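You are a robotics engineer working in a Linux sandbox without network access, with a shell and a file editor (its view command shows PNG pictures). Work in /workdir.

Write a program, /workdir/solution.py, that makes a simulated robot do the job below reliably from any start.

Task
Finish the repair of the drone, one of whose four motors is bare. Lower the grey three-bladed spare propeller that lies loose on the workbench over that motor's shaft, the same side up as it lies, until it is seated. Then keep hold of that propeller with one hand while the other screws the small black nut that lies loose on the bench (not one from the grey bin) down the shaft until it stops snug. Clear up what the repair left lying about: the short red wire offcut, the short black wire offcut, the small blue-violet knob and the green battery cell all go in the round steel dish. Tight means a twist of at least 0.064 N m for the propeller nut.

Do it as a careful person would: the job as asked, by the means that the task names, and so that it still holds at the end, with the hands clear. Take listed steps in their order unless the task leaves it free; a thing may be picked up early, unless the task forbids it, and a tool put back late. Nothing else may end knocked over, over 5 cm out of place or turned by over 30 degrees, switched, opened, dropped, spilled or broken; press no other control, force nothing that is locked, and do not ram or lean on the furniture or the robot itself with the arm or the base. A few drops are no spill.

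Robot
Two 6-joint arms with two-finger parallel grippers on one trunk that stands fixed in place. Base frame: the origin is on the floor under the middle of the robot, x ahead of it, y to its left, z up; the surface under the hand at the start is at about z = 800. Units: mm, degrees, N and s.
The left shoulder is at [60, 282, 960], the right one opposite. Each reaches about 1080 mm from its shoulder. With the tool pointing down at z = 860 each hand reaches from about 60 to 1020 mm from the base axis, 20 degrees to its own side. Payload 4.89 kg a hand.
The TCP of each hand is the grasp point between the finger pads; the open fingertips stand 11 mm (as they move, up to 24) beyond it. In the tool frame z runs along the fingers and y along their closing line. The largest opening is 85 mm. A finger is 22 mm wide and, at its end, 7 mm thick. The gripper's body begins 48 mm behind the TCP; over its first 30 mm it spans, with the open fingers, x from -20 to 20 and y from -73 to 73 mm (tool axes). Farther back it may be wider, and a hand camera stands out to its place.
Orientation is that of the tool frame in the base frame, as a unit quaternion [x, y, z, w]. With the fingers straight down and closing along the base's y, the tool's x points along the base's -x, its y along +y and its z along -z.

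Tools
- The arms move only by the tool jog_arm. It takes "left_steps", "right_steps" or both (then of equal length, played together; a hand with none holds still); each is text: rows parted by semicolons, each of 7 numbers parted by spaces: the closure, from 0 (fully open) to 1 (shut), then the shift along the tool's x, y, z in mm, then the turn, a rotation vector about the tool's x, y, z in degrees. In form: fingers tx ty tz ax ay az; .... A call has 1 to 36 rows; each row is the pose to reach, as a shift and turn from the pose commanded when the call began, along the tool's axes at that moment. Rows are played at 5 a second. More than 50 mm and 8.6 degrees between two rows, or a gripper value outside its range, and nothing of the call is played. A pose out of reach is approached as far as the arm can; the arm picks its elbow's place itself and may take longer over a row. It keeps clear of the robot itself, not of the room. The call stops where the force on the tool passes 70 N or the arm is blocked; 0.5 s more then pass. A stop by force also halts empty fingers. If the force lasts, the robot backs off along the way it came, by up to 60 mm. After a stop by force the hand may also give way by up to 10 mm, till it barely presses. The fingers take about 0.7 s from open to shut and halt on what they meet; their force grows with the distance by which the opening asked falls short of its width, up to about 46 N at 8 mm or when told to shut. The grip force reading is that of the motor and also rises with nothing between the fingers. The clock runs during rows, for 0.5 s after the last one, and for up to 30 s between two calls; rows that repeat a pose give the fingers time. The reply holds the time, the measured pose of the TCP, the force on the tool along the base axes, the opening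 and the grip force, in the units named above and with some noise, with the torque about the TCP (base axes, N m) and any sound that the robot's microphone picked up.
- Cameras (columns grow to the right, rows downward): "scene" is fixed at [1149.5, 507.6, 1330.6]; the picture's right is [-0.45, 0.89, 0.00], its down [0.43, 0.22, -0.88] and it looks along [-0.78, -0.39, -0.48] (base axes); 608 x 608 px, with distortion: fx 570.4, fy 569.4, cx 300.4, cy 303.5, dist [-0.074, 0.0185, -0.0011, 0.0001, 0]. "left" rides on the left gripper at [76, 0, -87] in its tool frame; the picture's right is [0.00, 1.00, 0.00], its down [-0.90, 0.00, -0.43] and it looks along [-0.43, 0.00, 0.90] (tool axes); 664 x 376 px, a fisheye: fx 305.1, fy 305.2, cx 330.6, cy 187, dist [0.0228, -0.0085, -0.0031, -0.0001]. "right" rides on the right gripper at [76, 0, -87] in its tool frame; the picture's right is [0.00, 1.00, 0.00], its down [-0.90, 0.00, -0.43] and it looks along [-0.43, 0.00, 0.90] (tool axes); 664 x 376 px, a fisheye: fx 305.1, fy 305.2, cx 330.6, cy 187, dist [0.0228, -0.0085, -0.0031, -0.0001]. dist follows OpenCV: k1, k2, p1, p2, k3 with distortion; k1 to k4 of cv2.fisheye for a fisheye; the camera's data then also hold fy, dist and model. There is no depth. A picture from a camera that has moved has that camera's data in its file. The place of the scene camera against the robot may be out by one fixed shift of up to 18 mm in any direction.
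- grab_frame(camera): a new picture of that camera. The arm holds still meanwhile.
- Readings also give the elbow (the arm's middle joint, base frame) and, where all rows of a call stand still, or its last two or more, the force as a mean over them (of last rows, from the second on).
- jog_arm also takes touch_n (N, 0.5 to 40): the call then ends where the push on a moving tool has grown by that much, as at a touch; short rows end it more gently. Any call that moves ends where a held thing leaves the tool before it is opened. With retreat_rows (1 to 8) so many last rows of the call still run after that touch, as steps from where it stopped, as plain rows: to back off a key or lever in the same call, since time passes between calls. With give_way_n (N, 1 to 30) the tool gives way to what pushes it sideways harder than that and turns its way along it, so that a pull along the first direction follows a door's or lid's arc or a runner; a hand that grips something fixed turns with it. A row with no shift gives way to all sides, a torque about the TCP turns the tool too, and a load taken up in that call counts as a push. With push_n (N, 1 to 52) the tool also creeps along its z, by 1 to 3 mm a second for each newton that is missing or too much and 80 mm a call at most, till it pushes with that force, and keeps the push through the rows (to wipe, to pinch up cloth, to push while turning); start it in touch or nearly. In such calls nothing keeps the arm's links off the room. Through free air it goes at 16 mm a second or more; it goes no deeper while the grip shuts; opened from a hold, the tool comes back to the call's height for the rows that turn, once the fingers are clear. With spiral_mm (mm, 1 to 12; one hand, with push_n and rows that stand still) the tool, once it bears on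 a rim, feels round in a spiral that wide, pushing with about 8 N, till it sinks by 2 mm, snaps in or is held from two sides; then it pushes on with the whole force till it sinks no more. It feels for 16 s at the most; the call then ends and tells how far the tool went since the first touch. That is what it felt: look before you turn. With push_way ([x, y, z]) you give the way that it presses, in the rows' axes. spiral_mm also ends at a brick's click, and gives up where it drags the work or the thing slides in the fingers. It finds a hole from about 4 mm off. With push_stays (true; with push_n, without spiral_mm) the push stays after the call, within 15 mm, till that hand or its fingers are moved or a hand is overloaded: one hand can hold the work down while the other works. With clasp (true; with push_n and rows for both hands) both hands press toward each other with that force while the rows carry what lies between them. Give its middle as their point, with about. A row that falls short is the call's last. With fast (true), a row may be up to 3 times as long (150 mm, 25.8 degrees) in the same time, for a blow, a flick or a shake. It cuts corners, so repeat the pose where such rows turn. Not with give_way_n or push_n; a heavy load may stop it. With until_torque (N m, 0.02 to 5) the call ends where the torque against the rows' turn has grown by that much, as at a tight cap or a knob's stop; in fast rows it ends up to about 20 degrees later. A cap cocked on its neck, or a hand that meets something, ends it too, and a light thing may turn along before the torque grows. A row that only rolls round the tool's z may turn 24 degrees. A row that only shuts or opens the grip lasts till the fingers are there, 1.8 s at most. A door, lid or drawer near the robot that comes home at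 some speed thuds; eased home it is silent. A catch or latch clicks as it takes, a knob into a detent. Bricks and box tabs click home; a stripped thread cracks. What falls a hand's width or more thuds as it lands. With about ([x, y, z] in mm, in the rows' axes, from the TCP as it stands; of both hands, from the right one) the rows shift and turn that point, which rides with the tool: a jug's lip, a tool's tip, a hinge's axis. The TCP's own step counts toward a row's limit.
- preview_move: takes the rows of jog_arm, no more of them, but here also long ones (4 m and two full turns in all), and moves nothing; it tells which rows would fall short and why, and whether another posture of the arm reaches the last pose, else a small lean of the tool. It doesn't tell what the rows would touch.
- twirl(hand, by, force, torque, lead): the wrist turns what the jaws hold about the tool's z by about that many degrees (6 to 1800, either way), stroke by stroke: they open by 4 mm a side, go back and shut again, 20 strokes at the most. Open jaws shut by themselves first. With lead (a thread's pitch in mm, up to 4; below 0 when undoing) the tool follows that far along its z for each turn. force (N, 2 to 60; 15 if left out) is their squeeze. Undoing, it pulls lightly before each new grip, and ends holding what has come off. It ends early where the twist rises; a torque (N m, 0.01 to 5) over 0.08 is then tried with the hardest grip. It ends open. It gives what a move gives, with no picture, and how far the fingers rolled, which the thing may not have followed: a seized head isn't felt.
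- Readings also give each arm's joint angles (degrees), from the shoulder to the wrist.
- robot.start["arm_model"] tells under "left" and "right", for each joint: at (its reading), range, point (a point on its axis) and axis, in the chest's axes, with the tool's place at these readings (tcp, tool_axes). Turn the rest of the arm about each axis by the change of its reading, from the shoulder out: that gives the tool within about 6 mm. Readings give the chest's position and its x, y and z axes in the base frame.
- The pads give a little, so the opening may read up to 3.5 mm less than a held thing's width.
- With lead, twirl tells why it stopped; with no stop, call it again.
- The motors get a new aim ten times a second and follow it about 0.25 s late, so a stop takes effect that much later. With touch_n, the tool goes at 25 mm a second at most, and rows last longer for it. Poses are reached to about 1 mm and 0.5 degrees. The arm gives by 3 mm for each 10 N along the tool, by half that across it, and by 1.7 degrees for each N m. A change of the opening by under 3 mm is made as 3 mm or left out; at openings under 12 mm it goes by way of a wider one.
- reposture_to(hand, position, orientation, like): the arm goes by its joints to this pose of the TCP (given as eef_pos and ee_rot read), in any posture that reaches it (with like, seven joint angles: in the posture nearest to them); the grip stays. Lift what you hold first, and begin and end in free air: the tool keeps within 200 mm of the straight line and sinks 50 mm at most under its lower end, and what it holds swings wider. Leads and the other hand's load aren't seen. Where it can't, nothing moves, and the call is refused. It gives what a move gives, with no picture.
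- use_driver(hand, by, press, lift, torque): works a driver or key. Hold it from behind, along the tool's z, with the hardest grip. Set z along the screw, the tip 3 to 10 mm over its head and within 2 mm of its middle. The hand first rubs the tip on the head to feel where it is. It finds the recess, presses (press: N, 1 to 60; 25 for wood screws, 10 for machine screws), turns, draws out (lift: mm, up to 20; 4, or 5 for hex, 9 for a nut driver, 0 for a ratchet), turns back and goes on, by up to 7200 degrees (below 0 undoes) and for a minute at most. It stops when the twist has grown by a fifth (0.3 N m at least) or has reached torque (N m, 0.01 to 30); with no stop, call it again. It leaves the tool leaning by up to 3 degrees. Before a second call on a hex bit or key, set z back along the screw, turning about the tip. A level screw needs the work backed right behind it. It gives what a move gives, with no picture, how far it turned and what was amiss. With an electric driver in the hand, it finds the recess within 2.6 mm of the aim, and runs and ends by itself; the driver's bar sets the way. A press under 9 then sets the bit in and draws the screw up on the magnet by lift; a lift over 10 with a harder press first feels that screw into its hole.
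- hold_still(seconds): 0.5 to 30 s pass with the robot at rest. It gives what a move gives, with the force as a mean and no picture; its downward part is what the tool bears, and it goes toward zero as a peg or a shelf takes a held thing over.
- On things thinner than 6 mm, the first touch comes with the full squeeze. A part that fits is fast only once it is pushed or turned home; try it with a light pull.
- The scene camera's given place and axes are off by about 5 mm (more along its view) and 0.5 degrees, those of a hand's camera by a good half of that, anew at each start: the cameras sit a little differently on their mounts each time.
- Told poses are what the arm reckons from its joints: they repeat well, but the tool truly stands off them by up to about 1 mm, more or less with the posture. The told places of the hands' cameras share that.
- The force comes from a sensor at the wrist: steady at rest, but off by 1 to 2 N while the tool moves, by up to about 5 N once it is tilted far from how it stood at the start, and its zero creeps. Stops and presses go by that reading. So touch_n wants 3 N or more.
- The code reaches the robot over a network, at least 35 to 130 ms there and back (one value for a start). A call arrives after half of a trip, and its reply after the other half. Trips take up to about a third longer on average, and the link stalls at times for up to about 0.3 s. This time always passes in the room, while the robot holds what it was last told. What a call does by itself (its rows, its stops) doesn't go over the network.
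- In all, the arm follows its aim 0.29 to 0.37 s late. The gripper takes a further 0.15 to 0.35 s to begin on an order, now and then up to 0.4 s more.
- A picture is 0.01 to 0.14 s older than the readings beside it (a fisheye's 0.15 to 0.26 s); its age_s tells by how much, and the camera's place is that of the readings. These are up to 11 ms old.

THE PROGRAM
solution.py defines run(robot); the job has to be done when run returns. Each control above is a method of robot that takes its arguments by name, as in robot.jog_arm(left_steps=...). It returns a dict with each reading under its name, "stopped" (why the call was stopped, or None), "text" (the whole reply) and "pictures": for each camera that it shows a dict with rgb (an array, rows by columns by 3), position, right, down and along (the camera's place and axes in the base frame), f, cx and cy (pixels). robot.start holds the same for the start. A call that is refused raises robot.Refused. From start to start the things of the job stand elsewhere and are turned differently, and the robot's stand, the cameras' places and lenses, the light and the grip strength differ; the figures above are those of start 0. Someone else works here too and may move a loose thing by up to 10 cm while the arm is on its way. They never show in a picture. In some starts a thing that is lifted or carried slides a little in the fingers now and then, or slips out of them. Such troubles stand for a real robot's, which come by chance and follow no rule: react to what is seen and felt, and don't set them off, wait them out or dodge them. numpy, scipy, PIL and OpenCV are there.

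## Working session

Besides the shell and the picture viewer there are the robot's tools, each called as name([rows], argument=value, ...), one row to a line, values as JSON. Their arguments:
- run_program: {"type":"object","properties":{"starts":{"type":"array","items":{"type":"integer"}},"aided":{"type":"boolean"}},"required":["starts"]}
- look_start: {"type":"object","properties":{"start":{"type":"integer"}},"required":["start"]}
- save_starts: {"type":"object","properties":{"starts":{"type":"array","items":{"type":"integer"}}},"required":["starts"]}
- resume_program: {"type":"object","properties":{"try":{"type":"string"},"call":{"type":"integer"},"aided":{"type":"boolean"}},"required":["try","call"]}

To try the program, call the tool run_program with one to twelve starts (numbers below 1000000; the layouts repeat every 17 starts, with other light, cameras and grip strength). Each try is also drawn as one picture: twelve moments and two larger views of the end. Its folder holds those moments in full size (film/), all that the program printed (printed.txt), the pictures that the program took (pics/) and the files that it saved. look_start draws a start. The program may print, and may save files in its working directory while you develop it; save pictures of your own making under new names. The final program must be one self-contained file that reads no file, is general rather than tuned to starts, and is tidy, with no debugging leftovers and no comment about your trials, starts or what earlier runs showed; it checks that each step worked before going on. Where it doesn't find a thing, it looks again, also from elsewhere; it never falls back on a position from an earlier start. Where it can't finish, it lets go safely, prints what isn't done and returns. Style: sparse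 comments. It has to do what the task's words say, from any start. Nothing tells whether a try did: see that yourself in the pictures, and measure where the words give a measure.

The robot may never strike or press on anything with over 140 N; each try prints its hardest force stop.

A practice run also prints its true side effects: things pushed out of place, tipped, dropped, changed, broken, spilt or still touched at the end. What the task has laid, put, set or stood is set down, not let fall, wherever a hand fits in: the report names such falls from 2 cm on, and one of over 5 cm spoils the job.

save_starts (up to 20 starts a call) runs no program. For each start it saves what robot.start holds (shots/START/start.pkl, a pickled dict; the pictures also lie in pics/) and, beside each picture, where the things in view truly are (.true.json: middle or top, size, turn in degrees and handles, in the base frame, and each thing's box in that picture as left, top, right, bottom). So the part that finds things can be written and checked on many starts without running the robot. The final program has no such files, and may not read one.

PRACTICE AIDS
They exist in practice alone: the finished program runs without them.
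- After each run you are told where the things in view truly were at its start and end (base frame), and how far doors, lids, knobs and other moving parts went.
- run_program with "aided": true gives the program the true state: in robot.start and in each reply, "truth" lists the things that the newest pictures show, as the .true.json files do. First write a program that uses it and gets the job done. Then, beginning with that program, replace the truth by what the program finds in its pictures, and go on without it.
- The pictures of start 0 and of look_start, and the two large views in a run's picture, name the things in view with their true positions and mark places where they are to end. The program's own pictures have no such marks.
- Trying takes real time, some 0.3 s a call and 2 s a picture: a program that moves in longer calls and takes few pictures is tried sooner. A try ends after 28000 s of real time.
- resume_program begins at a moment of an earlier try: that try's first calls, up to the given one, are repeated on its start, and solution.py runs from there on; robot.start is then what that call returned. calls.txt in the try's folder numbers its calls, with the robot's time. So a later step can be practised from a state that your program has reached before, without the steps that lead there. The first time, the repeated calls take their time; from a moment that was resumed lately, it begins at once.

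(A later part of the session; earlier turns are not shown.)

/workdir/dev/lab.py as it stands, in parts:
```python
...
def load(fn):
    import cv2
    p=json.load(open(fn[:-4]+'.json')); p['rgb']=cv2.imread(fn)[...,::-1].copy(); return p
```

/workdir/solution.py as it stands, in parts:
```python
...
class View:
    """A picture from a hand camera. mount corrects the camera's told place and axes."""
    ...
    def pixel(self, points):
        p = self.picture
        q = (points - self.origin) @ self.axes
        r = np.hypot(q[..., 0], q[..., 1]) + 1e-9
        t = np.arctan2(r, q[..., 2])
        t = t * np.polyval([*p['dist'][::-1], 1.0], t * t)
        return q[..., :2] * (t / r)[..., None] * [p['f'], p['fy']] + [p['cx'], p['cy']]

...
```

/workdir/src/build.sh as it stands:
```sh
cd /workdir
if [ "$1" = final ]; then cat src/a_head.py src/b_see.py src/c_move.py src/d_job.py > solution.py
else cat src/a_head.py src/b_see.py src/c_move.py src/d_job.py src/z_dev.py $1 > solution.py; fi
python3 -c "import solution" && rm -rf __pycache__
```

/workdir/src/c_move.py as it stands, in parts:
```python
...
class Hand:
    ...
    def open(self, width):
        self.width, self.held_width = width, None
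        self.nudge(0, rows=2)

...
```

```bash
cd /workdir && cat src/d_job.py
```

```text
# ---------------------------------------------------------------- the job

OVERVIEWS = [('left', 400, 340, 290), ('left', 730, 60, 220),
             ('right', 710, -170, 250), ('right', 560, -130, 260), ('right', 370, -170, 260)]
LOOKOUTS = list(itertools.product((250, 420, 590, 760), (-380, -130, 120, 370)))
THREAD_PITCH = 0.8
TIGHT = 0.12

# The opening to come with, the fingertips' height and the openings that mean a hold.
Grip = namedtuple('Grip', 'width tips least most')
GRIPS = {
    'nut': Grip(20, 2.7, 6, 9.8),
    'red wire': Grip(22, 1.2, 1, 12),
    'black wire': Grip(22, 1.2, 1, 12),
    'knob': Grip(36, 3.0, 11, 24),
    'cell': Grip(33, 3.0, 14, 21),
}
# Where each leftover goes: distance from the dish's middle and direction.
SLOTS = {'red wire': (34, 115), 'black wire': (34, -115), 'knob': (25, 180), 'cell': (24, 0)}
Rod = namedtuple('Rod', 'start end radius')


def blades(rotor):
    return [Rod(rotor.place, rotor.place + 84 * heading(rotor.angle + turn), 10) for turn in (0, 120, 240)]


def distance_to_line(points, start, end):
    way = end - start
    share = np.clip((points - start) @ way / (way @ way + 1e-9), 0, 1)
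    return np.linalg.norm(points - start - share[..., None] * way, axis=-1)


def hub_axes(blade):
    """The tool leans so that its fingers' corners fit between the blades' roots."""
    return pointing_down(blade + 166, 30)


def hub_grip(hub, blade):
    axes = hub_axes(blade)
    corner = at_height(hub, BENCH + 1.5) + heading(blade - 14)
    return corner + 11 * axes[:, 0] - finger_reach(13) * axes[:, 2], axes


def blade_grip(shaft, blade):
    """From the blade's tip, one finger over it and one under it, rolled to its pitch."""
    out = heading(blade)
    normal = np.sin(np.radians(20)) * heading(blade + 90) + np.cos(np.radians(20)) * UP
    sin, cos = np.sin(np.radians(50)), np.cos(np.radians(50))
    x, z = cos * out - sin * normal, -sin * out - cos * normal
    return at_height(shaft, MOTOR_TOP + 6.7) + 56 * out + 11 * x - 12 * z, np.array([x, np.cross(z, x), z]).T


class Job:
    def __init__(self, robot):
        self.robot = robot
        readings = dict(robot.start)
        self.left, self.right = Hand(robot, 'left', readings), Hand(robot, 'right', readings)
        self.overviews = []
        self.last_seen = {}
        self.rods = []
        self.shaft = self.dish = None
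        self.in_dish = []

    # ------------------------------------------------------------ finding

    def survey(self):
        self.right.park()
        for side, x, y, height in OVERVIEWS:
            hand = getattr(self, side)
            if hand is self.right and self.left.place[1] < 400:
                self.left.park()
            hand.travel(np.array([x, y, BENCH + height], float), pointing_down())
            self.overviews.append(hand.look())
        self.right.park()
        for view in self.overviews[1:3]:
            rotor = find_rotor([view], view.centre + [50, 0, 0], 170, MOTOR_TOP + 6)
            if rotor.score > 0.33:
                self.rods += blades(rotor)

    def candidates(self, view, name):
        if name in KINDS:
            found = view.things(name)
        else:
            found = [spot(view, name, view.centre, 0.65 * view.half)]
        return [thing for thing in found if thing and self.workable(name, thing.place)]

    def workable(self, name, place):
        if name in SLOTS and self.dish is not None and apart(place, self.dish) < DISH_RADIUS:
            return False
        return 200 < place[0] < 900 and abs(place[1]) < 520

    def guesses(self, hand, name):
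        """Places to look at: where it last was, what the overviews show, then a search of the bench."""
        if name in self.last_seen:
            yield self.last_seen[name]
        found = [thing for view in self.overviews for thing in self.candidates(view, name)]
        yield from (thing.place for thing in sorted(found, key=lambda thing: -thing.score)[:5])
        middle = self.last_seen.get(name, hand.place)
        for x, y in [middle[:2], *sorted(LOOKOUTS, key=lambda lookout: apart(lookout, middle))]:
            place = np.array([x, y, BENCH + 250])
            if abs(y - SHOULDERS[hand.side][1]) < 560:
                hand.travel(place, pointing_down())
                found = self.candidates(hand.look(), name)
                yield from (thing.place for thing in sorted(found, key=lambda thing: -thing.score)[:2])

    def view_of(self, hand, place, twist=0, back=0, height=CRUISE):
        yaw = hand.facing(place) + twist
        hand.width = 85.0
        hand.travel(at_height(place - back * heading(yaw), height), pointing_down(yaw))
        return hand.look()

    def locate(self, hand, name):
        """Finds a thing and looks at it from all round; gives it with the views."""
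        tried = []
        for guess in self.guesses(hand, name):
            if sum(apart(guess, place) < 25 for place in tried) >= (1 if tried[:1] == [] else 1):
                continue
            views = [self.view_of(hand, guess)]
            first = spot(views[0], name, guess, 120)
            if first and self.workable(name, first.place):
                marks = self.look_round(hand, name, first.place, views)
                if len(marks) >= 2:
                    return self.agreed(hand, name, marks), [View(view.picture, hand.mount) for view in views]
            tried.append(guess)
        raise Trouble('it is nowhere to be seen')

    def look_round(self, hand, name, place, views):
        marks = [(views[0], spot(views[0], name, place, 8))]
        for twist in (120, -120, -60, 60):
            if len(views) >= 3 and sum(thing is not None for _, thing in marks) >= 2:
                break
            views.append(self.view_of(hand, place, twist, 45))
            marks.append((views[-1], spot(views[-1], name, place, 10)))
        return [(view, thing) for view, thing in marks if thing]

    def agreed(self, hand, name, marks):
        places = np.array([thing.place for _, thing in marks])
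        if name == 'propeller':
            places = np.array([find_hub(view, at_height(thing.place, BENCH + HUB_HEIGHT), 5).place
                               for view, thing in marks])
        place = places.mean(0)
        if not hand.calibrated and len(marks) >= 3 and name in ('motor', 'dish'):
            place[:2] = hand.calibrate([(view, thing.place) for view, thing in marks])
        period = 120 if name == 'propeller' else 180
        angle = np.angle(sum(np.exp(2j * np.pi * thing.angle / period) for _, thing in marks)) * period / (2 * np.pi)
        self.last_seen[name] = place
        return Sighting(place, angle, len(marks))

    # ------------------------------------------------------------ keeping clear

    def crowding(self, points, views, rods=()):
        """A cost for points that come near anything; the last axis but one is summed over."""
        room = np.max([view.room(points) for view in views], 0)
        from_above = np.max([view.room(points) for view in self.overviews], 0)
        room = np.where(points[..., 2] > BENCH + 30, np.maximum(room, from_above), room)
        known = np.full(room.shape, 50.0)
        if self.dish is not None:
            section = np.stack([np.linalg.norm(points[..., :2] - self.dish[:2], axis=-1), points[..., 2]], -1)
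            room[section[..., 0] < DISH_RADIUS + 15] = 50
            known = distance_to_line(section, np.array([FLOOR_RADIUS, DISH_FLOOR]), np.array([DISH_RADIUS, DISH_RIM]))
        for rod in [*self.rods, *rods]:
            known = np.minimum(known, distance_to_line(points, rod.start, rod.end) - rod.radius)
        return (np.clip(6 - room, 0, 12) ** 2 + 5 * np.clip(7 - known, 0, None) ** 2).sum(-1)

    def roomiest(self, hand, options, width, views):
        """The best of (place, axes, cost) for coming down along the fingers."""
        shape = hand_points(width)
        shape = np.concatenate([shape, shape[shape[:, 2] < -17] - [0, 0, 25]])
        options = [option for option in options
                   if abs(wrap(bearing(option[1][:, 1]) - 90 - hand.facing(option[0]))) <= TWIST_LIMIT]
        costs = self.crowding(np.array([place + shape @ axes.T for place, axes, _ in options]), views)
        place, axes, _ = options[int(np.argmin(costs + [option[2] for option in options]))]
        return place, axes

    # ------------------------------------------------------------ picking up

    def grips(self, hand, name, thing):
        grip = GRIPS[name]
        tip = finger_reach(grip.least)
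        if name in ('nut', 'knob'):
            ways = [(hand.facing(thing.place) + twist, 0, 0, abs(twist) / 10) for twist in range(-135, 136, 15)]
        else:
            leans, shifts = ((0,), (0,)) if name == 'cell' else ((0, 15, 30), (0, -9, 9))
            ways = [(thing.angle + turn + skew, lean, shift, 3 * abs(skew) + 3 * lean + 4 * abs(shift))
                    for turn in (0, 180) for skew in (0, -15, 15) for lean in leans for shift in shifts]
        for yaw, lean, shift, cost in ways:
            axes = pointing_down(yaw, lean)
            aim = at_height(thing.place, BENCH + grip.tips) + shift * heading(thing.angle)
            if lean:
                aim += 11 * axes[:, 0] + 4 * heading(yaw)
            yield aim - tip * axes[:, 2], axes, cost + abs(wrap(yaw - hand.facing(aim))) / 20

    def come_down(self, hand, place, axes):
        hand.go(place - 10 * axes[:, 2], axes, pace=5, touch_n=8)
        hand.settle(place + 4 * UP, axes, 0.5)
        hand.go(place, axes, pace=1.5, touch_n=6)

    def take(self, hand, name):
        """Picks a small thing off the bench; gives its sighting and the views of it."""
        thing, views = self.locate(hand, name)
        grip = GRIPS[name]
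        place, axes = self.roomiest(hand, self.grips(hand, name, thing), grip.width, views)
        hand.width = grip.width
        hand.travel(place - 60 * axes[:, 2], axes)
        view = hand.look()
        now = spot(view, name, thing.place, 120)
        if apart(now.place, thing.place) > 6 if now else view.room(thing.place[None])[0] > 15:
            self.last_seen[name] = (now or thing).place
            raise Trouble('it has been moved')
        self.come_down(hand, place, axes)
        hand.grasp(grip.least, grip.most)
        hand.go(place - 35 * axes[:, 2], axes, pace=8)
        return thing, views

    # ------------------------------------------------------------ the propeller

    def find_shaft(self):
        motor, views = self.locate(self.left, 'motor')
        views += [self.view_of(self.left, motor.place, twist, 0, BENCH + 125) for twist in (-90, 0, 90)]
        marks = []
        for view in views:
            spokes = spot(view, 'motor', motor.place, 6)
            if spokes:
                top = find_shaft_top(view, spokes.place, 3)
                marks += [(view, spokes.place)] + [(view, top.place)] * (top.score > 0.25)
        if len(marks) < 5:
            raise Trouble('the bare motor is not clear to see')
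        self.shaft = at_height(self.left.calibrate(marks), SHAFT_TOP)

    def take_propeller(self):
        """Gives where the top of the hub is in the tool frame."""
        hand = self.left
        propeller, views = self.locate(hand, 'propeller')
        options = [hub_grip(propeller.place, propeller.angle + turn) for turn in (0, 120, 240)]
        options = [(place, axes, abs(wrap(bearing(axes[:, 1]) - 90 - 120)) / 10) for place, axes in options]
        place, axes = self.roomiest(hand, options, 26, views)
        hand.width = 26
        hand.travel(place - 60 * axes[:, 2], axes)
        hub = find_hub(hand.look(), propeller.place, 6)
        if hub.score < 0.2 or apart(hub.place, propeller.place) > 2.5:
            raise Trouble('it has been moved')
        self.come_down(hand, place, axes)
        hand.grasp(11, 15)
        hub = hand.axes.T @ (propeller.place - hand.place) * [1, 0, 1]
        hand.go(hand.place + 35 * UP, axes, pace=6)
        return hub

    def aim_hub(self, hub, axes):
        """Holds the hub beside the shaft and measures both in one picture."""
        hand = self.left
        beside = self.shaft - 45 * heading(bearing(axes[:, 0]) - 35) + (HUB_HEIGHT + 10) * UP
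        hand.go(beside - axes @ hub, axes, pace=15)
        view = hand.look()
        seen = find_hub(view, hand.place + hand.axes @ hub, 5, faint=10)
        motor = spot(view, 'motor', self.shaft, 10)
        if seen.score < 0.15:
            raise Trouble('the hub has shifted in the fingers')
        if not motor:
            self.shaft = None
            raise Trouble('the motor is not where it was')
        self.shaft = at_height(motor.place, SHAFT_TOP)
        return hand.axes.T @ (seen.place - hand.place)

    def lower_onto_shaft(self, foot, axes, depth, least):
        """Lowers a held bore, whose foot is a point of the tool, over the shaft; tells if it went on."""
        hand = self.left

        def sunk():
            return SHAFT_TOP - (hand.place + hand.axes @ foot)[2]

        hand.go(self.shaft + 7 * UP - axes @ foot, axes, pace=10)
        hand.settle(self.shaft + 3 * UP, axes, 0.25, foot)
        hand.reach(hand.place - (depth - sunk()) * UP, axes, pace=0.8, touch_n=6)
        if sunk() < least:
            way = [float(value) for value in hand.axes.T @ -UP]
            hand.play([(hand.place, hand.axes)] * 5, push_n=8, spiral_mm=3, push_way=way)
        if sunk() < least:
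            hand.go(hand.place + 12 * UP, axes, pace=5)
        return sunk() >= least

    def press_until_snap(self, rest, most):
        hand = self.left
        for _ in range(14):
            if hand.snapped or hand.force[2] - rest > most:
                break
            hand.nudge(-1.6 * UP)
        hand.nudge(0.3 * max(hand.force[2] - rest, 0) * UP)

    def press_hub(self):
        """Pushes the hub home with the fingertips on either side of the shaft."""
        hand = self.left
        axes = pointing_down(hand.facing(self.shaft))
        hand.width = 8.0
        hand.travel(self.shaft + (finger_reach(8) + 12) * UP, axes)
        hand.settle(self.shaft + (finger_reach(8) + 3) * UP, axes, 0.4)
        rest = hand.force[2]
        hand.reach(hand.place - 14 * UP, axes, pace=1.5, touch_n=6)
        self.press_until_snap(rest, 48)
        hand.rise()

    def fit_propeller(self):
        hand = self.left
        if self.shaft is None:
            self.find_shaft()
        hub = self.take_propeller()
        axes = hub_axes(bearing(SHOULDERS['right'] - self.shaft) + 120)
        hand.go(at_height(hand.place, CRUISE), pace=20)
        hand.go(at_height(self.shaft - 45 * heading(bearing(axes[:, 0]) - 35), CRUISE), axes, pace=35)
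        rest, hand.snapped = hand.force[2], False
        for _ in range(3):
            hub = self.aim_hub(hub, axes)
            if self.lower_onto_shaft(hub - HUB_HEIGHT * axes.T @ UP, axes, 13, 5):
                break
        else:
            raise Trouble('the hub does not go over the shaft')
        hand.held_width = None
        self.press_until_snap(rest, 24)
        hand.open(26)
        hand.go(hand.place + 40 * UP, pace=10)
        if not hand.snapped:
            self.press_hub()
        self.rods += blades(self.mounted_propeller())
        if not hand.snapped:
            print('The propeller is on the shaft, but was not heard to snap home.')

    def mounted_propeller(self):
        views = [self.view_of(self.left, self.shaft, twist) for twist in (90, 0)]
        rotor = find_rotor(views, self.shaft, 4, MOTOR_TOP + 5.5, 1.0)
        if rotor.score < 0.25:
            raise Trouble('the propeller is not on the motor')
        return rotor

    # ------------------------------------------------------------ the nut

    def hold_propeller(self, rotor):
        hand = self.right
        towards = bearing(SHOULDERS['right'] - self.shaft)
        place, axes = blade_grip(self.shaft, towards + wrap(rotor.angle - towards, 120))
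        hand.width = 40
        hand.travel(place - 40 * axes[:, 2], axes)
        hand.go(place, axes, pace=8)
        hand.width = 11
        hand.nudge(0, rows=4)
        if hand.opening < 12.5:
            raise Trouble('the blade is not between the fingers')

    def let_go_of_propeller(self):
        hand = self.right
        if hand.place[2] < CRUISE - 5:
            hand.open(40)
        hand.park()

    def aim_nut(self, depth, axes):
        """Holds the nut over the shaft and measures both in one picture; gives the nut's foot in the tool."""
        hand = self.left
        hand.travel(at_height(self.shaft, BENCH + 150), axes)
        view = hand.look()
        top = find_shaft_top(view, self.shaft, 3)
        if top.score > 0.25:
            self.shaft = top.place
        offset = nut_in_fingers(view, hand.place, hand.axes, depth - 3.5)
        if offset is None or abs(offset) > 2:
            raise Trouble('the nut has shifted in the fingers')
        return np.array([offset, 0.0, depth])

    def screw_down(self):
        hand = self.left
        hand.held_width, hand.width = None, 14.0
        for _ in range(6):
            stopped = hand.use(self.robot.twirl, hand='left', by=1080, force=20, torque=TIGHT, lead=THREAD_PITCH)
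            if stopped and 'twist' in stopped:
                return
        raise Trouble('the nut does not get tight')

    def fit_nut(self):
        hand = self.left
        rotor = self.mounted_propeller()
        self.take(hand, 'nut')
        depth = hand.taken_at[0][2] - BENCH
        axes = pointing_down(bearing(SHOULDERS['right'] - self.shaft) + 95)
        hand.travel(at_height(self.shaft + [0, 100, 0], CRUISE + 30), axes)
        self.hold_propeller(rotor)
        if not any(self.lower_onto_shaft(self.aim_nut(depth, axes), axes, 7, 2.8) for _ in range(3)):
            raise Trouble('the nut does not go over the shaft')
        self.screw_down()
        hand.rise()
        self.let_go_of_propeller()

    # ------------------------------------------------------------ clearing up

    def placings(self, name, middle, length):
        """Poses of the loaded right hand that put the thing's middle near its slot in the dish."""
        hand = self.right
        lean = np.degrees(np.arcsin(hand.taken_at[1][2, 0]))
        radius, direction = SLOTS[name]
        for share, swing, turn in itertools.product((1, 0.6), (0, -20, 20), (-90, 90, -60, 60, -120, 120, 0, 180)):
            axes = pointing_down(direction + swing + turn, lean)
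            spot_in_dish = at_height(self.dish, DISH_FLOOR + KINDS[name].height)
            spot_in_dish += share * radius * heading(direction + swing)
            yield spot_in_dish - axes @ middle, axes, 100 * (1 - share) + abs(swing) + 2 * abs(abs(turn) - 90)

    def carry(self, place, axes, views):
        """Takes what the right hand holds to over a pose, as low as there is room for."""
        hand = self.right
        shape = np.concatenate([hand_points(hand.opening), [(x, 0, 24) for x in (-35, -20, 20, 35)]])
        for lift in (45, 90, 135):
            start = hand.taken_at[0] + hand.axes[:, 2] * lift / hand.axes[2, 2], hand.axes
            goal = place + axes[:, 2] * lift / axes[2, 2], axes
            poses = hand.route(start, goal, 10)
            if self.crowding(np.array([p + shape @ a.T for p, a in poses]), views).max() < 10:
                break
        hand.go(*start, pace=15)
        hand.go(*goal, pace=30)

    def lies_in_dish(self, name):
        kind = KINDS[name]
        for twist in (0, 120):
            view = self.view_of(self.right, self.dish, twist)
            x, y = square(view.half + 1e-6, view.step)
            middle = view.slide(at_height(self.dish, DISH_FLOOR + kind.height), BENCH) - view.centre
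            mask = view.colours[kind.colour]
            if kind.colour == 'dark':
                light = view.tint.mean(2)
                mask = mask & (light < 0.65 * cv2.morphologyEx(light, cv2.MORPH_CLOSE, disc(5 / view.step)))
            mask = mask & (np.hypot(x - middle[0], y - middle[1]) < FLOOR_RADIUS - 3)
            if patches(mask, 0.6 * kind.length[0] * kind.thickness[0] / view.step ** 2).any():
                return True
        return False

    def clear_away(self, name):
        hand = self.right
        if self.dish is None:
            self.dish = self.locate(hand, 'dish')[0].place
        if name in self.last_seen and self.lies_in_dish(name):
            return
        thing, views = self.take(hand, name)
        middle = hand.taken_at[1].T @ (thing.place - hand.taken_at[0]) * [1, 0, 1]
        for _ in range(3):
            place, axes = self.roomiest(hand, self.placings(name, middle, 0), hand.opening + 8, views)
            self.carry(place, axes, views)
            views.append(hand.look())
            dish = find_dish(views[-1], self.dish, 10)
            if apart(dish.place, self.dish) < 4 and dish.score > 0.2:
                break
            self.dish = None
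            raise Trouble('the dish has been moved')
        hand.set_down(place, axes)
        hand.rise()
        if not self.lies_in_dish(name):
            raise Trouble('it is not in the dish')

    # ------------------------------------------------------------ the whole

    def attempt(self, title, step, name=None, tries=5):
        for _ in range(tries):
            try:
                step()
                return True
            except (Trouble, self.robot.Refused) as trouble:
                print(f'{title}: {trouble}')
                if isinstance(trouble, Slipped):
                    self.last_seen[name] = (self.right if name in SLOTS else self.left).place
                self.get_clear(name)
        print(f'NOT DONE: {title}')
        return False

    def get_clear(self, name):
        for _ in range(2):
            try:
                if name == 'nut':
                    self.left.rise()
                    self.let_go_of_propeller()
                self.left.back_off()
                self.right.back_off()
                return
            except (Trouble, self.robot.Refused) as trouble:
                print(f'getting clear: {trouble}')

    def run(self):
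        self.attempt('look over the bench', self.survey)
        if self.attempt('fit the propeller', self.fit_propeller, 'propeller'):
            self.attempt('screw down the nut', self.fit_nut, 'nut')
        else:
            print('NOT DONE: screw down the nut')
        self.attempt('move the left hand away', self.left.park)
        for name in SLOTS:
            self.attempt(f'put the {name} in the dish', lambda: self.clear_away(name), name)
        self.attempt('move the right hand away', self.right.park)


def run(robot):
    Job(robot).run()
```

```bash
cd /workdir && ls runs | tail -8 && ls dev && cat dev/lab.py && wc runs/016_start1/printed.txt && grep -v "^\[[0-9]* [0-9]*s\]   " runs/016_start1/printed.txt | cut -c1-200 | head -150
```

```text
013_start0
015_start0
016_start1
017_start1
017_start5
018_start1
018_start29
018_start5
base.py
cam.py
det.py
e1.py
e10.py
e11.py
e12.py
e13.py
e14.py
e2.py
e3.py
e4.py
e5.py
e6.py
e7.py
e8.py
e9.py
lab.py
last.sh
m1.py
m2.py
m3.py
m4.py
m5.py
mont.py
s1.py
s2.py
s3.py
s4.py
s5.py
sheet.py
sheet2.py
t1.py
t2.py
t3.py
x.py
zoom.py
import json,glob,collections,numpy as np,pickle
def labels():
    L=collections.defaultdict(dict)
    for n in range(37):
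        for c in('scene','left','right'):
            for t in json.load(open(f'/workdir/shots/{n}/pics/000_{c}.true.json'))['things']:
                L[n%17][(t['name'],tuple(t['centre']))]=t
    out={}
    for l in range(17):
        g=lambda w,f=lambda c:c[2]<820:sorted([(k[1],t.get('yaw')) for k,t in L[l].items() if w in k[0] and f(k[1])],key=lambda a:-a[0][1])
        w=g('offcut'); out[l]={'red wire':w[0],'black wire':w[-1],'knob':g('control knob')[0],'cell':g('lithium')[-1],'dish':g('dish')[0],'prop':g('spare')[0],'motor':(g('drone motor',lambda c:c[1]>-30) or [None])[0]}
    return out
def load(fn):
    import cv2
    p=json.load(open(fn[:-4]+'.json')); p['rgb']=cv2.imread(fn)[...,::-1].copy(); return p
  309  3642 21040 runs/016_start1/printed.txt
[3 4s] TRUTH [('propeller', 517, 402, 805, -157.0, 0), ('hium cell', 494, -18, 809, -81.0, 0), ('arts dish', 538, -263, 815, -100.0, 0), ('trol knob', 600, -68, 810, 84.0, 0), ('re offcut', 565, 54, 8
[5 7s] TRUTH [('eller nut', 751, -110, 879, -180.0, 0), ('propeller', 742, -97, 873, -180.0, 0), ('eller nut', 620, 50, 803, 180.0, 0)]
[13 20s] find_rotor () -> S([ 750.21 -111.3   873.5 ] a78 s0.38)
[13 20s] find_rotor () -> S([ 750.1 -114.6  873.5] a80 s0.41)
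[13 20s] attempt (look over the bench) -> True
[13 20s] find_spokes () -> S([254.88 525.9  867.5 ] a42 s0.14)
[13 20s] find_spokes () -> S([800.21  78.84 867.5 ] a0 s0.37)
[13 20s] find_spokes () -> S([ 750.45 -114.39  867.5 ] a54 s0.22)
[13 20s] find_spokes () -> S([ 749.75 -114.75  867.5 ] a0 s0.20)
[13 20s] find_spokes () -> S([ 544.01 -300.54  867.5 ] a36 s0.15)
[15 40s] find_spokes () -> S([799.68  78.67 867.5 ] a0 s0.41)
[15 40s] find_spokes () -> S([799.56  78.55 867.5 ] a57 s0.49)
[17 46s] find_spokes () -> S([802.49  75.37 867.5 ] a57 s0.45)
[20 54s] find_spokes () -> S([803.75  77.82 867.5 ] a57 s0.42)
[20 54s] calibrate left [-0.5   2.08  3.99 -0.02 -0.   -0.06] [802.15  77.22] n 3 res 0.46
[20 54s] agreed (motor) -> S([802.15  77.22 867.5 ] a57 s3.00)
[31 71s] find_spokes () -> S([801.81  77.34 867.5 ] a57 s0.49)
[31 71s] find_shaft_top () -> S([801.56  77.39 884.5 ] a0 s0.51)
[31 71s] find_spokes () -> S([802.5   77.38 867.5 ] a57 s0.45)
[31 71s] find_shaft_top () -> S([801.99  76.77 884.5 ] a0 s0.49)
[31 71s] find_spokes () -> S([802.1   76.92 867.5 ] a57 s0.42)
[31 71s] find_shaft_top () -> S([802.37  77.36 884.5 ] a0 s0.44)
[31 71s] find_spokes () -> S([801.8   77.68 867.5 ] a57 s0.49)
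[31 71s] find_shaft_top () -> S([801.97  77.68 884.5 ] a0 s0.50)
[31 71s] find_spokes () -> S([801.92  77.18 867.5 ] a57 s0.49)
[31 71s] find_shaft_top () -> S([801.75  77.25 884.5 ] a0 s0.51)
[31 71s] find_spokes () -> S([802.51  77.39 867.5 ] a57 s0.49)
[31 71s] find_shaft_top () -> S([802.33  77.46 884.5 ] a0 s0.60)
[31 71s] calibrate left [ 0.27  2.08  3.48 -0.05 -0.19  0.19] [802.08  77.43] n 12 res 0.71
[31 71s] find_rotor () -> S([523.74 394.79 805.  ] a102 s0.54)
[31 71s] find_rotor () -> S([840.87 194.08 805.  ] a45 s0.40)
[31 71s] find_rotor () -> S([ 780.37 -101.21  805.  ] a78 s0.51)
[31 71s] find_rotor () -> S([ 712.78 -205.77  805.  ] a105 s0.20)
[31 71s] find_rotor () -> S([ 566.08 -329.96  805.  ] a65 s0.20)
[34 87s] TRUTH [('hium cell', 735, 565, 813, -90.0, 11)]
[34 87s] find_rotor () -> S([527.03 392.11 805.  ] a102 s0.56)
[34 87s] find_rotor () -> S([527.24 391.68 805.  ] a102 s0.58)
[36 96s] find_rotor () -> S([528.44 386.9  805.  ] a100 s0.55)
[39 107s] find_rotor () -> S([530.1  393.13 805.  ] a104 s0.58)
[39 107s] find_hub () -> S([528.99 390.94 808.  ] a0 s0.51)
[39 107s] find_hub () -> S([529.94 390.79 808.  ] a0 s0.38)
[39 107s] find_hub () -> S([529.69 391.43 808.  ] a0 s0.34)
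[39 107s] agreed (propeller) -> S([529.54 391.05 808.  ] a-18 s3.00)
[39 107s] crowding min/median/max (1182.01,1566.50,1704.93)
[39 107s] roomiest () -> ([527.99 392.02 828.39],yaw148/lean30)
[43 123s] find_hub () -> S([529.16 391.23 808.  ] a0 s0.60)
[52 140s] TRUTH [('propeller', 788, 137, 900, -174.0, 0)]
[52 140s] find_hub () -> S([796.65 123.85 902.89] a0 s0.70)
[52 140s] find_spokes () -> S([802.09  77.98 867.5 ] a57 s0.53)
[52 140s] aim_hub () -> [-9.64 -0.85 18.69]
[59 156s] lower_onto_shaft () -> True
[96 215s] TRUTH [('propeller', 794, 91, 873, -173.0, 0), ('propeller', 742, -97, 873, 180.0, 0)]
[98 219s] find_rotor () -> S([802.49  77.3  873.  ] a88 s0.41)
[98 219s] attempt (fit the propeller,propeller) -> True
[102 230s] find_rotor () -> S([802.14  77.53 873.  ] a88 s0.40)
[109 249s] agreed (nut) -> S([620.33  50.14 802.  ] a33 s3.00)
[109 249s] crowding min/median/max (23.43,30.55,326.82)
[109 249s] roomiest () -> ([620.33  50.14 827.29],yaw38/lean0)
[127 286s] TRUTH [('propeller', 793, 91, 873, -171.0, 0), ('eller nut', 802, 78, 927, 83.0, 0), ('eller nut', 751, -110, 879, 180.0, 0)]
[127 286s] find_shaft_top () -> S([801.82  78.13 884.5 ] a0 s0.54)
[127 286s] nut_in_fingers () -> None
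screw down the nut: the nut has shifted in the fingers
[141 314s] find_rotor () -> S([802.55  77.61 873.  ] a89 s0.39)
[143 319s] TRUTH [('eller nut', 621, 49, 803, 177.0, 0)]
[148 332s] agreed (nut) -> S([621.09  49.2  802.  ] a44 s3.00)
[148 332s] crowding min/median/max (22.91,29.62,334.65)
[148 332s] roomiest () -> ([621.09  49.2  827.29],yaw-98/lean0)
[166 367s] TRUTH [('eller nut', 801, 79, 925, -144.0, 1)]
[166 367s] find_shaft_top () -> S([802.35  77.85 884.5 ] a0 s0.55)
[166 367s] nut_in_fingers () -> None
screw down the nut: the nut has shifted in the fingers
[181 397s] find_rotor () -> S([802.35  77.75 873.  ] a89 s0.40)
[183 401s] TRUTH [('eller nut', 622, 48, 803, -180.0, 0)]
[188 414s] agreed (nut) -> S([622.52  48.64 802.  ] a46 s3.00)
[188 414s] crowding min/median/max (22.12,32.19,328.57)
[188 414s] roomiest () -> ([622.52  48.64 827.29],yaw37/lean0)
[207 454s] TRUTH [('propeller', 793, 91, 873, -170.0, 0)]
[207 454s] find_shaft_top () -> S([801.94  78.28 884.5 ] a0 s0.53)
[207 454s] nut_in_fingers () -> 0.25
[207 454s] aim_nut () -> [ 0.25  0.   26.6 ]
[211 463s] lower_onto_shaft () -> True
[218 630s] attempt (screw down the nut,nut) -> True
[219 633s] attempt (move the left hand away) -> True
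[219 633s] find_dish () -> S([526.64 218.33 830.  ] a0 s0.38)
[219 633s] find_dish () -> S([ 841.48 -159.13  830.  ] a0 s0.17)
[219 633s] find_dish () -> S([ 748.91 -341.48  830.  ] a0 s0.18)
[219 633s] find_dish () -> S([ 538.57 -268.97  830.  ] a0 s0.54)
[219 633s] find_dish () -> S([ 540.06 -268.4   830.  ] a0 s0.34)
[221 636s] find_dish () -> S([ 538.58 -267.24  830.  ] a0 s0.46)
[221 636s] find_dish () -> S([ 538.54 -267.23  830.  ] a0 s0.46)
[223 641s] find_dish () -> S([ 539.74 -265.67  830.  ] a0 s0.47)
[226 649s] TRUTH [('eller nut', 751, -109, 879, 180.0, 0), ('propeller', 742, -96, 873, 180.0, 0)]
[226 649s] find_dish () -> S([ 537.39 -262.88  830.  ] a0 s0.47)
[226 649s] calibrate right [ 1.52  0.3  -4.13 -0.09  0.04  0.08] [ 538.25 -265.24] n 3 res 0.71
[226 649s] agreed (dish) -> S([ 538.25 -265.24  830.  ] a0 s3.00)
[228 654s] TRUTH [('eller nut', 802, 78, 879, 80.0, 0)]
[233 667s] agreed (red wire) -> S([565.74  52.8  802.3 ] a-4 s3.00)
[233 667s] crowding min/median/max (0.68,38.84,592.38)
[233 667s] roomiest () -> ([565.74  52.8  825.72],yaw176/lean0)
put the red wire in the dish: the fingers did not close on it
[249 702s] TRUTH [('re offcut', 565, 49, 802, -7.0, 0)]
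[251 706s] lies_in_dish (red wire) -> False
[258 722s] agreed (red wire) -> S([565.52  48.31 802.3 ] a-7 s3.00)
[258 722s] crowding min/median/max (0.44,37.98,563.14)
[258 722s] roomiest () -> ([565.52  48.31 825.72],yaw173/lean0)
[267 744s] crowding min/median/max (0.00,176.21,1158.66)
[267 744s] roomiest () -> ([ 535.2  -231.38  826.8 ],yaw5/lean-0)
[267 744s] crowding min/median/max (0.00,111.27,873.80)
[267 744s] crowding min/median/max (370.63,680.42,2428.36)
[267 744s] crowding min/median/max (808.47,2788.11,10599.80)
put the red wire in the dish: it slipped out of the fingers
[272 754s] TRUTH [('re offcut', 547, -223, 816, 0.0, 0)]
[272 754s] lies_in_dish (red wire) -> True
[272 754s] attempt (put the red wire in the dish,red wire) -> True
[279 770s] agreed (black wire) -> S([ 704.55 -146.56  802.3 ] a82 s2.00)
[279 770s] crowding min/median/max (458.58,9370.14,18519.18)
[279 770s] roomiest () -> ([ 705.43 -153.23  827.93],yaw-83/lean30)
put the black wire in the dish: the fingers did not close on it
[294 799s] TRUTH [('re offcut', 708, -142, 804, -90.0, 81)]
[296 804s] lies_in_dish (black wire) -> False
[303 821s] agreed (black wire) -> S([ 708.22 -145.12  802.3 ] a-90 s2.00)
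[303 821s] crowding min/median/max (531.67,11871.19,19494.38)
[303 821s] roomiest () -> ([ 708.23 -151.85  827.93],yaw-90/lean30)
[311 836s] crowding min/median/max (0.00,9.37,565.15)
[311 836s] roomiest () -> ([ 519.07 -294.15  829.3 ],yaw-45/lean30)
[311 836s] crowding min/median/max (734.00,1961.60,2711.37)
[311 836s] crowding min/median/max (4513.39,7352.01,9852.83)
[311 836s] crowding min/median/max (12182.91,17576.14,21388.53)
put the black wire in the dish: it slipped out of the fingers
[315 844s] TRUTH [('re offcut', 706, -252, 857, 88.0, 61)]
[317 848s] lies_in_dish (black wire) -> False
put the black wire in the dish: the right hand did not get there (out of reach)
[330 870s] lies_in_dish (black wire) -> False
put the black wire in the dish: the right hand did not get there (out of reach)
[343 892s] lies_in_dish (black wire) -> False
put the black wire in the dish: the right hand did not get there (out of reach)
NOT DONE: put the black wire in the dish
[352 906s] attempt (put the black wire in the dish,black wire) -> False
[359 922s] agreed (knob) -> S([600.31 -69.69 809.  ] a73 s3.00)
[359 922s] crowding min/median/max (1.52,34.94,316.05)
[359 922s] roomiest () -> ([600.31 -69.69 827.67],yaw36/lean0)
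[367 940s] crowding min/median/max (0.00,86.31,661.69)
[367 940s] roomiest () -> ([ 513.25 -264.97  830.  ],yaw-90/lean0)
[367 940s] crowding min/median/max (0.00,18.47,168.21)
[367 940s] crowding min/median/max (50.38,536.68,972.15)
[367 940s] crowding min/median/max (233.54,2413.23,3792.16)
[370 947s] TRUTH [('trol knob', 514, -266, 947, -44.0, 1)]
[370 947s] find_dish () -> S([ 540.83 -266.17  830.  ] a0 s0.41)
[376 960s] TRUTH [('trol knob', 513, -266, 824, -44.0, 0)]
[376 960s] lies_in_dish (knob) -> True
```

View /workdir/start0/pics/000_scene.png

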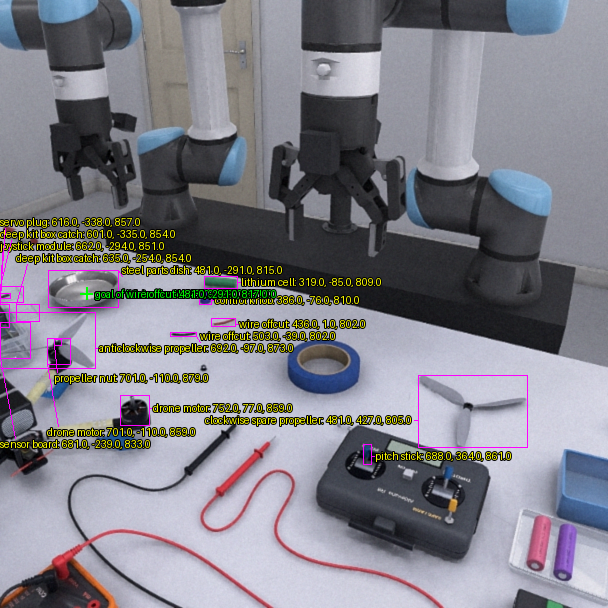

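```bash
cd /workdir && head -c 1500 runs/016_start1/calls.txt; echo; python3 - <<'E'
import re
L=open('runs/016_start1/calls.txt').read().split('\n')
print(len(L))
for l in L[:110]: print(l[:130])
E
```

```text
1 2.3 s jog_arm
2 4.1 s jog_arm
3 4.2 s grab_frame
4 7.1 s jog_arm
5 7.2 s grab_frame
6 10.6 s jog_arm
7 13.7 s jog_arm
8 13.8 s grab_frame
9 15.5 s jog_arm
10 15.8 s grab_frame
11 17.7 s jog_arm
12 17.8 s grab_frame
13 20.1 s jog_arm
14 40.4 s jog_arm
15 40.5 s grab_frame
16 45.9 s jog_arm
17 46.0 s grab_frame
18 51.3 s jog_arm
19 54.4 s jog_arm
20 54.5 s grab_frame
21 56.8 s jog_arm
22 58.3 s jog_arm
23 58.5 s grab_frame
24 59.8 s jog_arm
25 63.1 s jog_arm
26 64.6 s jog_arm
27 64.8 s grab_frame
28 66.1 s jog_arm
29 69.4 s jog_arm
30 70.9 s jog_arm
31 71.0 s grab_frame
32 84.4 s jog_arm
33 87.3 s jog_arm
34 87.5 s grab_frame
35 95.8 s jog_arm
36 96.0 s grab_frame
37 104.1 s jog_arm
38 107.0 s jog_arm
39 107.1 s grab_frame
40 117.0 s jog_arm
41 120.6 s jog_arm
42 122.9 s jog_arm
43 123.0 s grab_frame
44 126.0 s jog_arm
45 127.7 s jog_arm
46 129.2 s jog_arm
47 131.2 s jog_arm
48 133.3 s jog_arm
49 135.2 s jog_arm
50 138.4 s jog_arm
51 139.9 s jog_arm
52 140.0 s grab_frame
53 142.5 s jog_arm
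54 144.2 s jog_arm
55 145.9 s jog_arm
56 147.7 s jog_arm
57 149.4 s jog_arm
58 151.1 s jog_arm
59 156.0 s jog_arm
60 157.3 s jog_arm
61 158.7 s jog_arm
62 160.0 s jog_arm
63 161.3 s jog_arm
64 162.6 s jog_arm
65 164.0 s jog_arm
66 165.3 s jog_arm
67 166.6 s jog_arm
68 167.9 s jog_arm
69 169.3 s jog_arm
70 170.6 s jog_arm
71 172.6 s jog_arm
72 174.3 s jog_arm
73 175.6 s jog_arm
74 180.3 s jog_arm
75 181.8 s jog_arm
76 183.6 s jog_arm
77 185.3 s jog_arm
78 187.0 s jog_arm
79 188.7 s jog_arm
8
402
1 2.3 s jog_arm
2 4.1 s jog_arm
3 4.2 s grab_frame
4 7.1 s jog_arm
5 7.2 s grab_frame
6 10.6 s jog_arm
7 13.7 s jog_arm
8 13.8 s grab_frame
9 15.5 s jog_arm
10 15.8 s grab_frame
11 17.7 s jog_arm
12 17.8 s grab_frame
13 20.1 s jog_arm
14 40.4 s jog_arm
15 40.5 s grab_frame
16 45.9 s jog_arm
17 46.0 s grab_frame
18 51.3 s jog_arm
19 54.4 s jog_arm
20 54.5 s grab_frame
21 56.8 s jog_arm
22 58.3 s jog_arm
23 58.5 s grab_frame
24 59.8 s jog_arm
25 63.1 s jog_arm
26 64.6 s jog_arm
27 64.8 s grab_frame
28 66.1 s jog_arm
29 69.4 s jog_arm
30 70.9 s jog_arm
31 71.0 s grab_frame
32 84.4 s jog_arm
33 87.3 s jog_arm
34 87.5 s grab_frame
35 95.8 s jog_arm
36 96.0 s grab_frame
37 104.1 s jog_arm
38 107.0 s jog_arm
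39 107.1 s grab_frame
40 117.0 s jog_arm
41 120.6 s jog_arm
42 122.9 s jog_arm
43 123.0 s grab_frame
44 126.0 s jog_arm
45 127.7 s jog_arm
46 129.2 s jog_arm
47 131.2 s jog_arm
48 133.3 s jog_arm
49 135.2 s jog_arm
50 138.4 s jog_arm
51 139.9 s jog_arm
52 140.0 s grab_frame
53 142.5 s jog_arm
54 144.2 s jog_arm
55 145.9 s jog_arm
56 147.7 s jog_arm
57 149.4 s jog_arm
58 151.1 s jog_arm
59 156.0 s jog_arm
60 157.3 s jog_arm
61 158.7 s jog_arm
62 160.0 s jog_arm
63 161.3 s jog_arm
64 162.6 s jog_arm
65 164.0 s jog_arm
66 165.3 s jog_arm
67 166.6 s jog_arm
68 167.9 s jog_arm
69 169.3 s jog_arm
70 170.6 s jog_arm
71 172.6 s jog_arm
72 174.3 s jog_arm
73 175.6 s jog_arm
74 180.3 s jog_arm
75 181.8 s jog_arm
76 183.6 s jog_arm
77 185.3 s jog_arm
78 187.0 s jog_arm
79 188.7 s jog_arm
80 190.4 s jog_arm
81 192.2 s jog_arm
82 195.3 s jog_arm
83 196.6 s jog_arm
84 198.0 s jog_arm
85 199.3 s jog_arm
86 200.6 s jog_arm
87 201.9 s jog_arm
88 203.2 s jog_arm
89 204.6 s jog_arm
90 205.9 s jog_arm
91 207.2 s jog_arm
92 208.6 s jog_arm
93 210.1 s jog_arm
94 211.8 s jog_arm
95 215.2 s jog_arm
96 215.3 s grab_frame
97 218.6 s jog_arm
98 218.8 s grab_frame
99 226.2 s jog_arm
100 226.3 s grab_frame
101 229.7 s jog_arm
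102 229.8 s grab_frame
103 236.0 s jog_arm
104 236.1 s grab_frame
105 240.7 s jog_arm
106 240.8 s grab_frame
107 246.0 s jog_arm
108 248.9 s jog_arm
109 249.0 s grab_frame
110 255.1 s jog_arm
```

```bash
cd /workdir && grep "^\[[0-9]* [0-9]*s\]   " runs/016_start1/printed.txt | cut -c1-190 | sed -n '1,60p;85,100p'
```

```text
[22 58s]   l  [802.1, 77.4, 924.9] F [-0.4, 0.1, 0.0] op 85.2
[42 123s]   l  [502.7, 408.4, 879.6] F [-0.5, -0.6, -0.3] op 26.0
[44 126s]   l {'touch_n': 8} [524.0, 394.2, 837.4] F [-0.3, -0.5, -0.6] op 26.0
[45 128s]   l  [527.9, 392.4, 832.1] F [0.1, -0.9, -0.8] op 26.0
[46 129s]   l {'touch_n': 6} [527.9, 392.2, 829.1] F [-0.7, -0.6, -1.0] op 26.0
[47 131s]   l  [527.9, 392.2, 829.0] F [-0.1, -0.6, -0.8] op 13.2
[48 133s]   l  [527.7, 391.8, 863.7] F [-0.2, -1.0, -1.5] op 13.2
[51 140s]   l  [795.3, 124.0, 923.9] F [0.1, -0.9, -0.8] op 13.2
[53 142s]   l  [801.6, 78.1, 920.3] F [0.4, 0.0, -1.0] op 13.2
[54 144s]   l  [800.7, 78.5, 916.8] F [0.0, -1.2, -0.8] op 13.2
[55 146s]   l  [800.9, 78.5, 916.8] F [0.3, -0.5, -1.0] op 13.2
[56 148s]   l  [800.4, 77.6, 916.6] F [0.6, -0.5, -1.3] op 13.2
[57 149s]   l  [801.1, 78.5, 916.4] F [-0.1, -0.8, -1.1] op 13.2
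[58 151s]   l  [800.9, 78.1, 916.5] F [0.3, -1.0, -0.5] op 13.2
[59 156s]   l {'touch_n': 6} [800.6, 77.8, 900.6] F [0.1, -0.5, -1.1] op 13.2
[60 157s]   l  [800.8, 77.8, 899.1] F [-0.1, -0.4, -0.3] op 13.2
[61 159s]   l  [800.7, 77.9, 898.7] F [0.2, -0.7, 2.0] op 13.2
[62 160s]   l  [800.7, 78.0, 898.6] F [-0.2, -0.7, 5.2] op 13.2
[63 161s]   l  [800.7, 78.0, 898.6] F [-0.5, -0.7, 6.7] op 13.2
[64 163s]   l  [800.9, 78.0, 898.6] F [-0.5, -0.6, 10.3] op 13.2
[65 164s]   l  [801.1, 78.3, 898.3] F [-1.1, -0.5, 11.8] op 13.2
[66 165s]   l  [801.1, 78.3, 898.3] F [-1.9, 1.8, 15.3] op 13.2
[67 167s]   l  [801.1, 78.4, 898.2] F [-2.4, -0.2, 18.7] op 13.2
[68 168s]   l  [801.1, 78.4, 898.2] F [-2.8, 1.6, 20.3] op 13.2
[69 169s]   l  [801.0, 78.3, 898.2] F [-3.3, 1.7, 23.9] op 13.2
[70 171s]   l  [801.0, 78.2, 898.3] F [-1.9, 1.7, 11.4] op 13.2
[71 173s]   l  [800.9, 78.3, 898.4] F [-0.4, -1.0, -1.1] op 26.0
[75 182s]   l  [801.2, 77.5, 920.8] F [-0.7, 0.5, 0.1] op 8.0
[76 184s]   l  [802.6, 78.4, 911.8] F [0.2, -0.4, -0.2] op 8.0
[77 185s]   l  [802.1, 77.5, 913.0] F [-0.4, 0.0, 0.2] op 8.0
[78 187s]   l  [802.2, 78.6, 911.7] F [0.1, 0.3, 0.5] op 8.0
[79 189s]   l  [802.0, 77.3, 912.1] F [-0.6, 0.0, 0.1] op 8.0
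[80 190s]   l  [801.9, 78.6, 912.3] F [-0.4, 0.1, 0.1] op 8.0
[81 192s]   l  [801.8, 77.8, 912.0] F [0.0, 0.4, -0.2] op 8.0
[82 195s]   l {'touch_n': 6} [802.2, 78.0, 900.6] F [-1.0, 0.7, 5.4] op 8.0
[83 197s]   l  [802.2, 78.0, 900.6] F [-1.6, 1.1, 7.4] op 8.0
[84 198s]   l  [802.3, 78.0, 900.5] F [-2.3, 1.2, 11.1] op 8.0
[85 199s]   l  [802.3, 78.1, 900.4] F [-2.6, 1.7, 13.1] op 8.0
[86 201s]   l  [802.3, 78.1, 900.4] F [-3.5, 1.8, 16.4] op 8.0
[87 202s]   l  [802.3, 78.1, 900.3] F [-3.8, 2.4, 18.0] op 8.0
[88 203s]   l  [802.3, 78.1, 900.3] F [-4.4, 2.1, 21.7] op 8.0
[89 205s]   l  [802.3, 78.1, 900.2] F [-4.9, 2.3, 23.7] op 8.0
[90 206s]   l  [802.3, 78.0, 900.2] F [-5.6, 2.7, 26.9] op 8.0
[91 207s]   l  [801.7, 78.2, 899.3] F [-7.3, 3.8, 28.7] op 8.5 heard: snap
[92 209s]   l  [801.8, 78.3, 899.5] F [-2.4, 1.9, 13.1] op 8.0
[112 258s]   l  [620.4, 49.3, 887.0] F [-0.2, 0.2, 0.3] op 20.5
[114 262s]   l {'touch_n': 8} [619.7, 50.3, 837.5] F [0.4, 0.2, 0.1] op 20.5
[115 264s]   l  [620.8, 50.1, 831.2] F [-0.3, 0.1, 0.3] op 20.5
[116 265s]   l {'touch_n': 6} [620.5, 50.0, 827.0] F [-0.3, 0.7, 0.3] op 20.5
[117 267s]   l  [620.5, 50.0, 827.1] F [-0.2, 0.2, 0.3] op 9.2
[118 269s]   l  [620.3, 49.9, 862.5] F [-0.5, 0.7, -0.8] op 9.2
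[122 280s]   r  [714.7, 23.2, 897.7] F [-0.2, 2.5, 0.6] op 39.5
[123 282s]   r  [738.1, 44.1, 874.0] F [-0.7, 3.0, 0.9] op 39.5
[124 284s]   r  [738.2, 43.9, 874.0] F [-2.1, 1.4, 0.2] op 15.5
[129 289s]   r  [738.3, 44.0, 874.0] F [-0.6, 3.4, 0.6] op 40.0
[133 301s]   l  [620.7, 49.9, 867.5] F [-0.3, 0.9, -0.2] op 9.2
[134 303s]   l {'touch_n': 7} [620.7, 49.8, 835.5] F [0.1, 0.7, 0.4] op 9.2
[135 305s]   l {'touch_n': 6} [621.2, 49.6, 827.7] F [-0.6, 0.6, 0.0] op 9.2
[136 307s]   l  [621.2, 49.6, 827.7] F [-0.6, 0.5, 0.3] op 18.0
[150 338s]   l  [620.9, 49.2, 886.8] F [-0.3, 0.1, -0.1] op 20.5
[208 456s]   l  [802.3, 78.5, 917.9] F [-0.3, 0.8, 0.8] op 9.2
[209 458s]   l  [802.5, 78.2, 914.1] F [-0.3, 1.1, 0.1] op 9.2
[210 460s]   l  [802.2, 78.2, 913.9] F [-0.3, 0.5, -0.1] op 9.2
[211 463s]   l {'touch_n': 6} [802.1, 77.9, 907.0] F [-0.8, 0.3, 3.9] op 8.8
[212 526s]   l {'by': 1080, 'force': 20, 'torque': 0.12, 'lead': 0.8} [801.7, 78.3, 906.5] F [-0.2, 0.6, -0.8] op 14.8 fingers rolled: 1010.0 strokes: 7
[213 587s]   l {'by': 1080, 'force': 20, 'torque': 0.12, 'lead': 0.8} [802.2, 78.2, 904.4] F [0.1, 0.4, 0.0] op 14.8 fingers rolled: 900.0 strokes: 6
[214 621s]   l {'by': 1080, 'force': 20, 'torque': 0.12, 'lead': 0.8} [802.0, 78.1, 904.1] F [-0.8, 0.4, -0.6] op 14.8 fingers rolled: 230.0 strokes: 4 stopped: the twist at the wrist rose t
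[216 624s]   r  [738.6, 43.9, 873.8] F [-0.4, 3.8, 0.8] op 39.5
[236 678s]   r  [565.3, 53.4, 885.7] F [0.4, 0.2, 0.3] op 22.0
[238 681s]   r {'touch_n': 8} [566.0, 53.3, 835.3] F [0.2, 0.6, 0.1] op 22.0
[239 683s]   r  [565.8, 52.0, 830.2] F [0.4, 1.4, 0.4] op 22.0
[240 685s]   r  [566.1, 53.2, 829.4] F [0.1, 1.1, 0.2] op 22.0
[241 687s]   r  [565.9, 52.1, 830.0] F [1.0, 1.3, 0.9] op 22.0
[242 688s]   r  [565.4, 53.1, 829.6] F [0.8, 0.8, 0.5] op 22.0
[243 690s]   r {'touch_n': 6} [565.4, 52.8, 826.3] F [0.5, 0.8, 0.7] op 22.0
[244 692s]   r  [565.4, 52.5, 828.7] F [1.0, 0.4, 1.7] op 0.0 stopped in row 2 (right hand): the held thing left the tool; the commanded pose is now the measured one
```

```bash
cd /workdir && sh src/build.sh final && cp solution.py dev/sol_old.py && cat > dev/t4.py <<'E'
import sys,glob,json,numpy as np,cv2
sys.path.insert(0,'/workdir/dev'); 
from lab import load
from sol_old import *
np.set_printoptions(precision=2,suppress=True,linewidth=220)
for fn in sorted(glob.glob('runs/016_start1/pics/*_left.png')):
    p=load(fn); 
    if abs(p['position'][2]-1037)<6:
        v=View(p,np.array([0.27,2.08,3.48,-0.05,-0.19,0.19]))
        told=np.array([p[k] for k in('right','down','along')]).T
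        camt=np.array([[0,1,0],[-0.9,0,-0.43],[-0.43,0,0.9]]).T
        axes=told@np.linalg.inv(camt); axes=Rotation.from_matrix(axes).as_matrix()
        place=np.array(p['position'])-axes@[76,0,-87]
        x=np.arange(-20,20,1.0)
        pts=place+np.stack(np.meshgrid(x,[-1.,0,1.],[23.1],indexing='ij'),-1)[:,:,0]@axes.T
        uv=v.pixel(pts).astype(np.float32)
        l=cv2.remap(p['rgb'],uv[...,0],uv[...,1],cv2.INTER_CUBIC).mean((1,2))
        print(fn,place,np.percentile(p['rgb'],75)); print(l.round().astype(int))
E
python3 dev/t4.py; cat runs/016_start1/pics/000_left.json | head -40
```

```text
runs/016_start1/pics/067_left.png [796.01 123.73 923.72] 192.0
[  5   5  31  73 128 162 164 163 165 101  19  12  11   9  15  42  47  49  50  52  52  54  57  60  64  75  95 114 133 151 164 173 177 177 173 172 174 176 178 179]
runs/016_start1/pics/155_left.png [802.11  78.1  949.9 ] 178.0
[128 129 133 135 136 137 138 139 139 138 140 138 140 120  23   0   1   1   3  43  85  73  29  23  24  11  39 128 135 127 125 120 113 107  97  94  84  90  91 123]
runs/016_start1/pics/198_left.png [802.53  78.48 949.46] 187.0
[136 139 143 144 145 146 147 149 148 148 150 149 150 150 135  49   0   1   0   2  40  87  88  40  25  28  13  37 129 134 130 124 121 106 100  87  87  85 110 164]
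runs/016_start1/pics/243_left.png [802.17  78.47 950.11] 180.0
[129 131 134 135 135 136 136 137 138 139 140 141 141 111  16   0   0   1   5  55  89  74  29  22  23   8  46 136 136 128 125 122 113 107  95  94  90  87  89 120]
{"position": [466.9, 298.0, 1146.0], "right": [-0.0016, 1.0, 0.0001], "down": [0.9025, 0.0014, 0.4306], "along": [0.4306, 0.0008, -0.9025], "f": 305.1, "cx": 330.6, "cy": 187.0, "fy": 305.2, "dist": [0.0228, -0.0085, -0.0031, -0.0001], "model": "fisheye", "age_s": 0.229}
```

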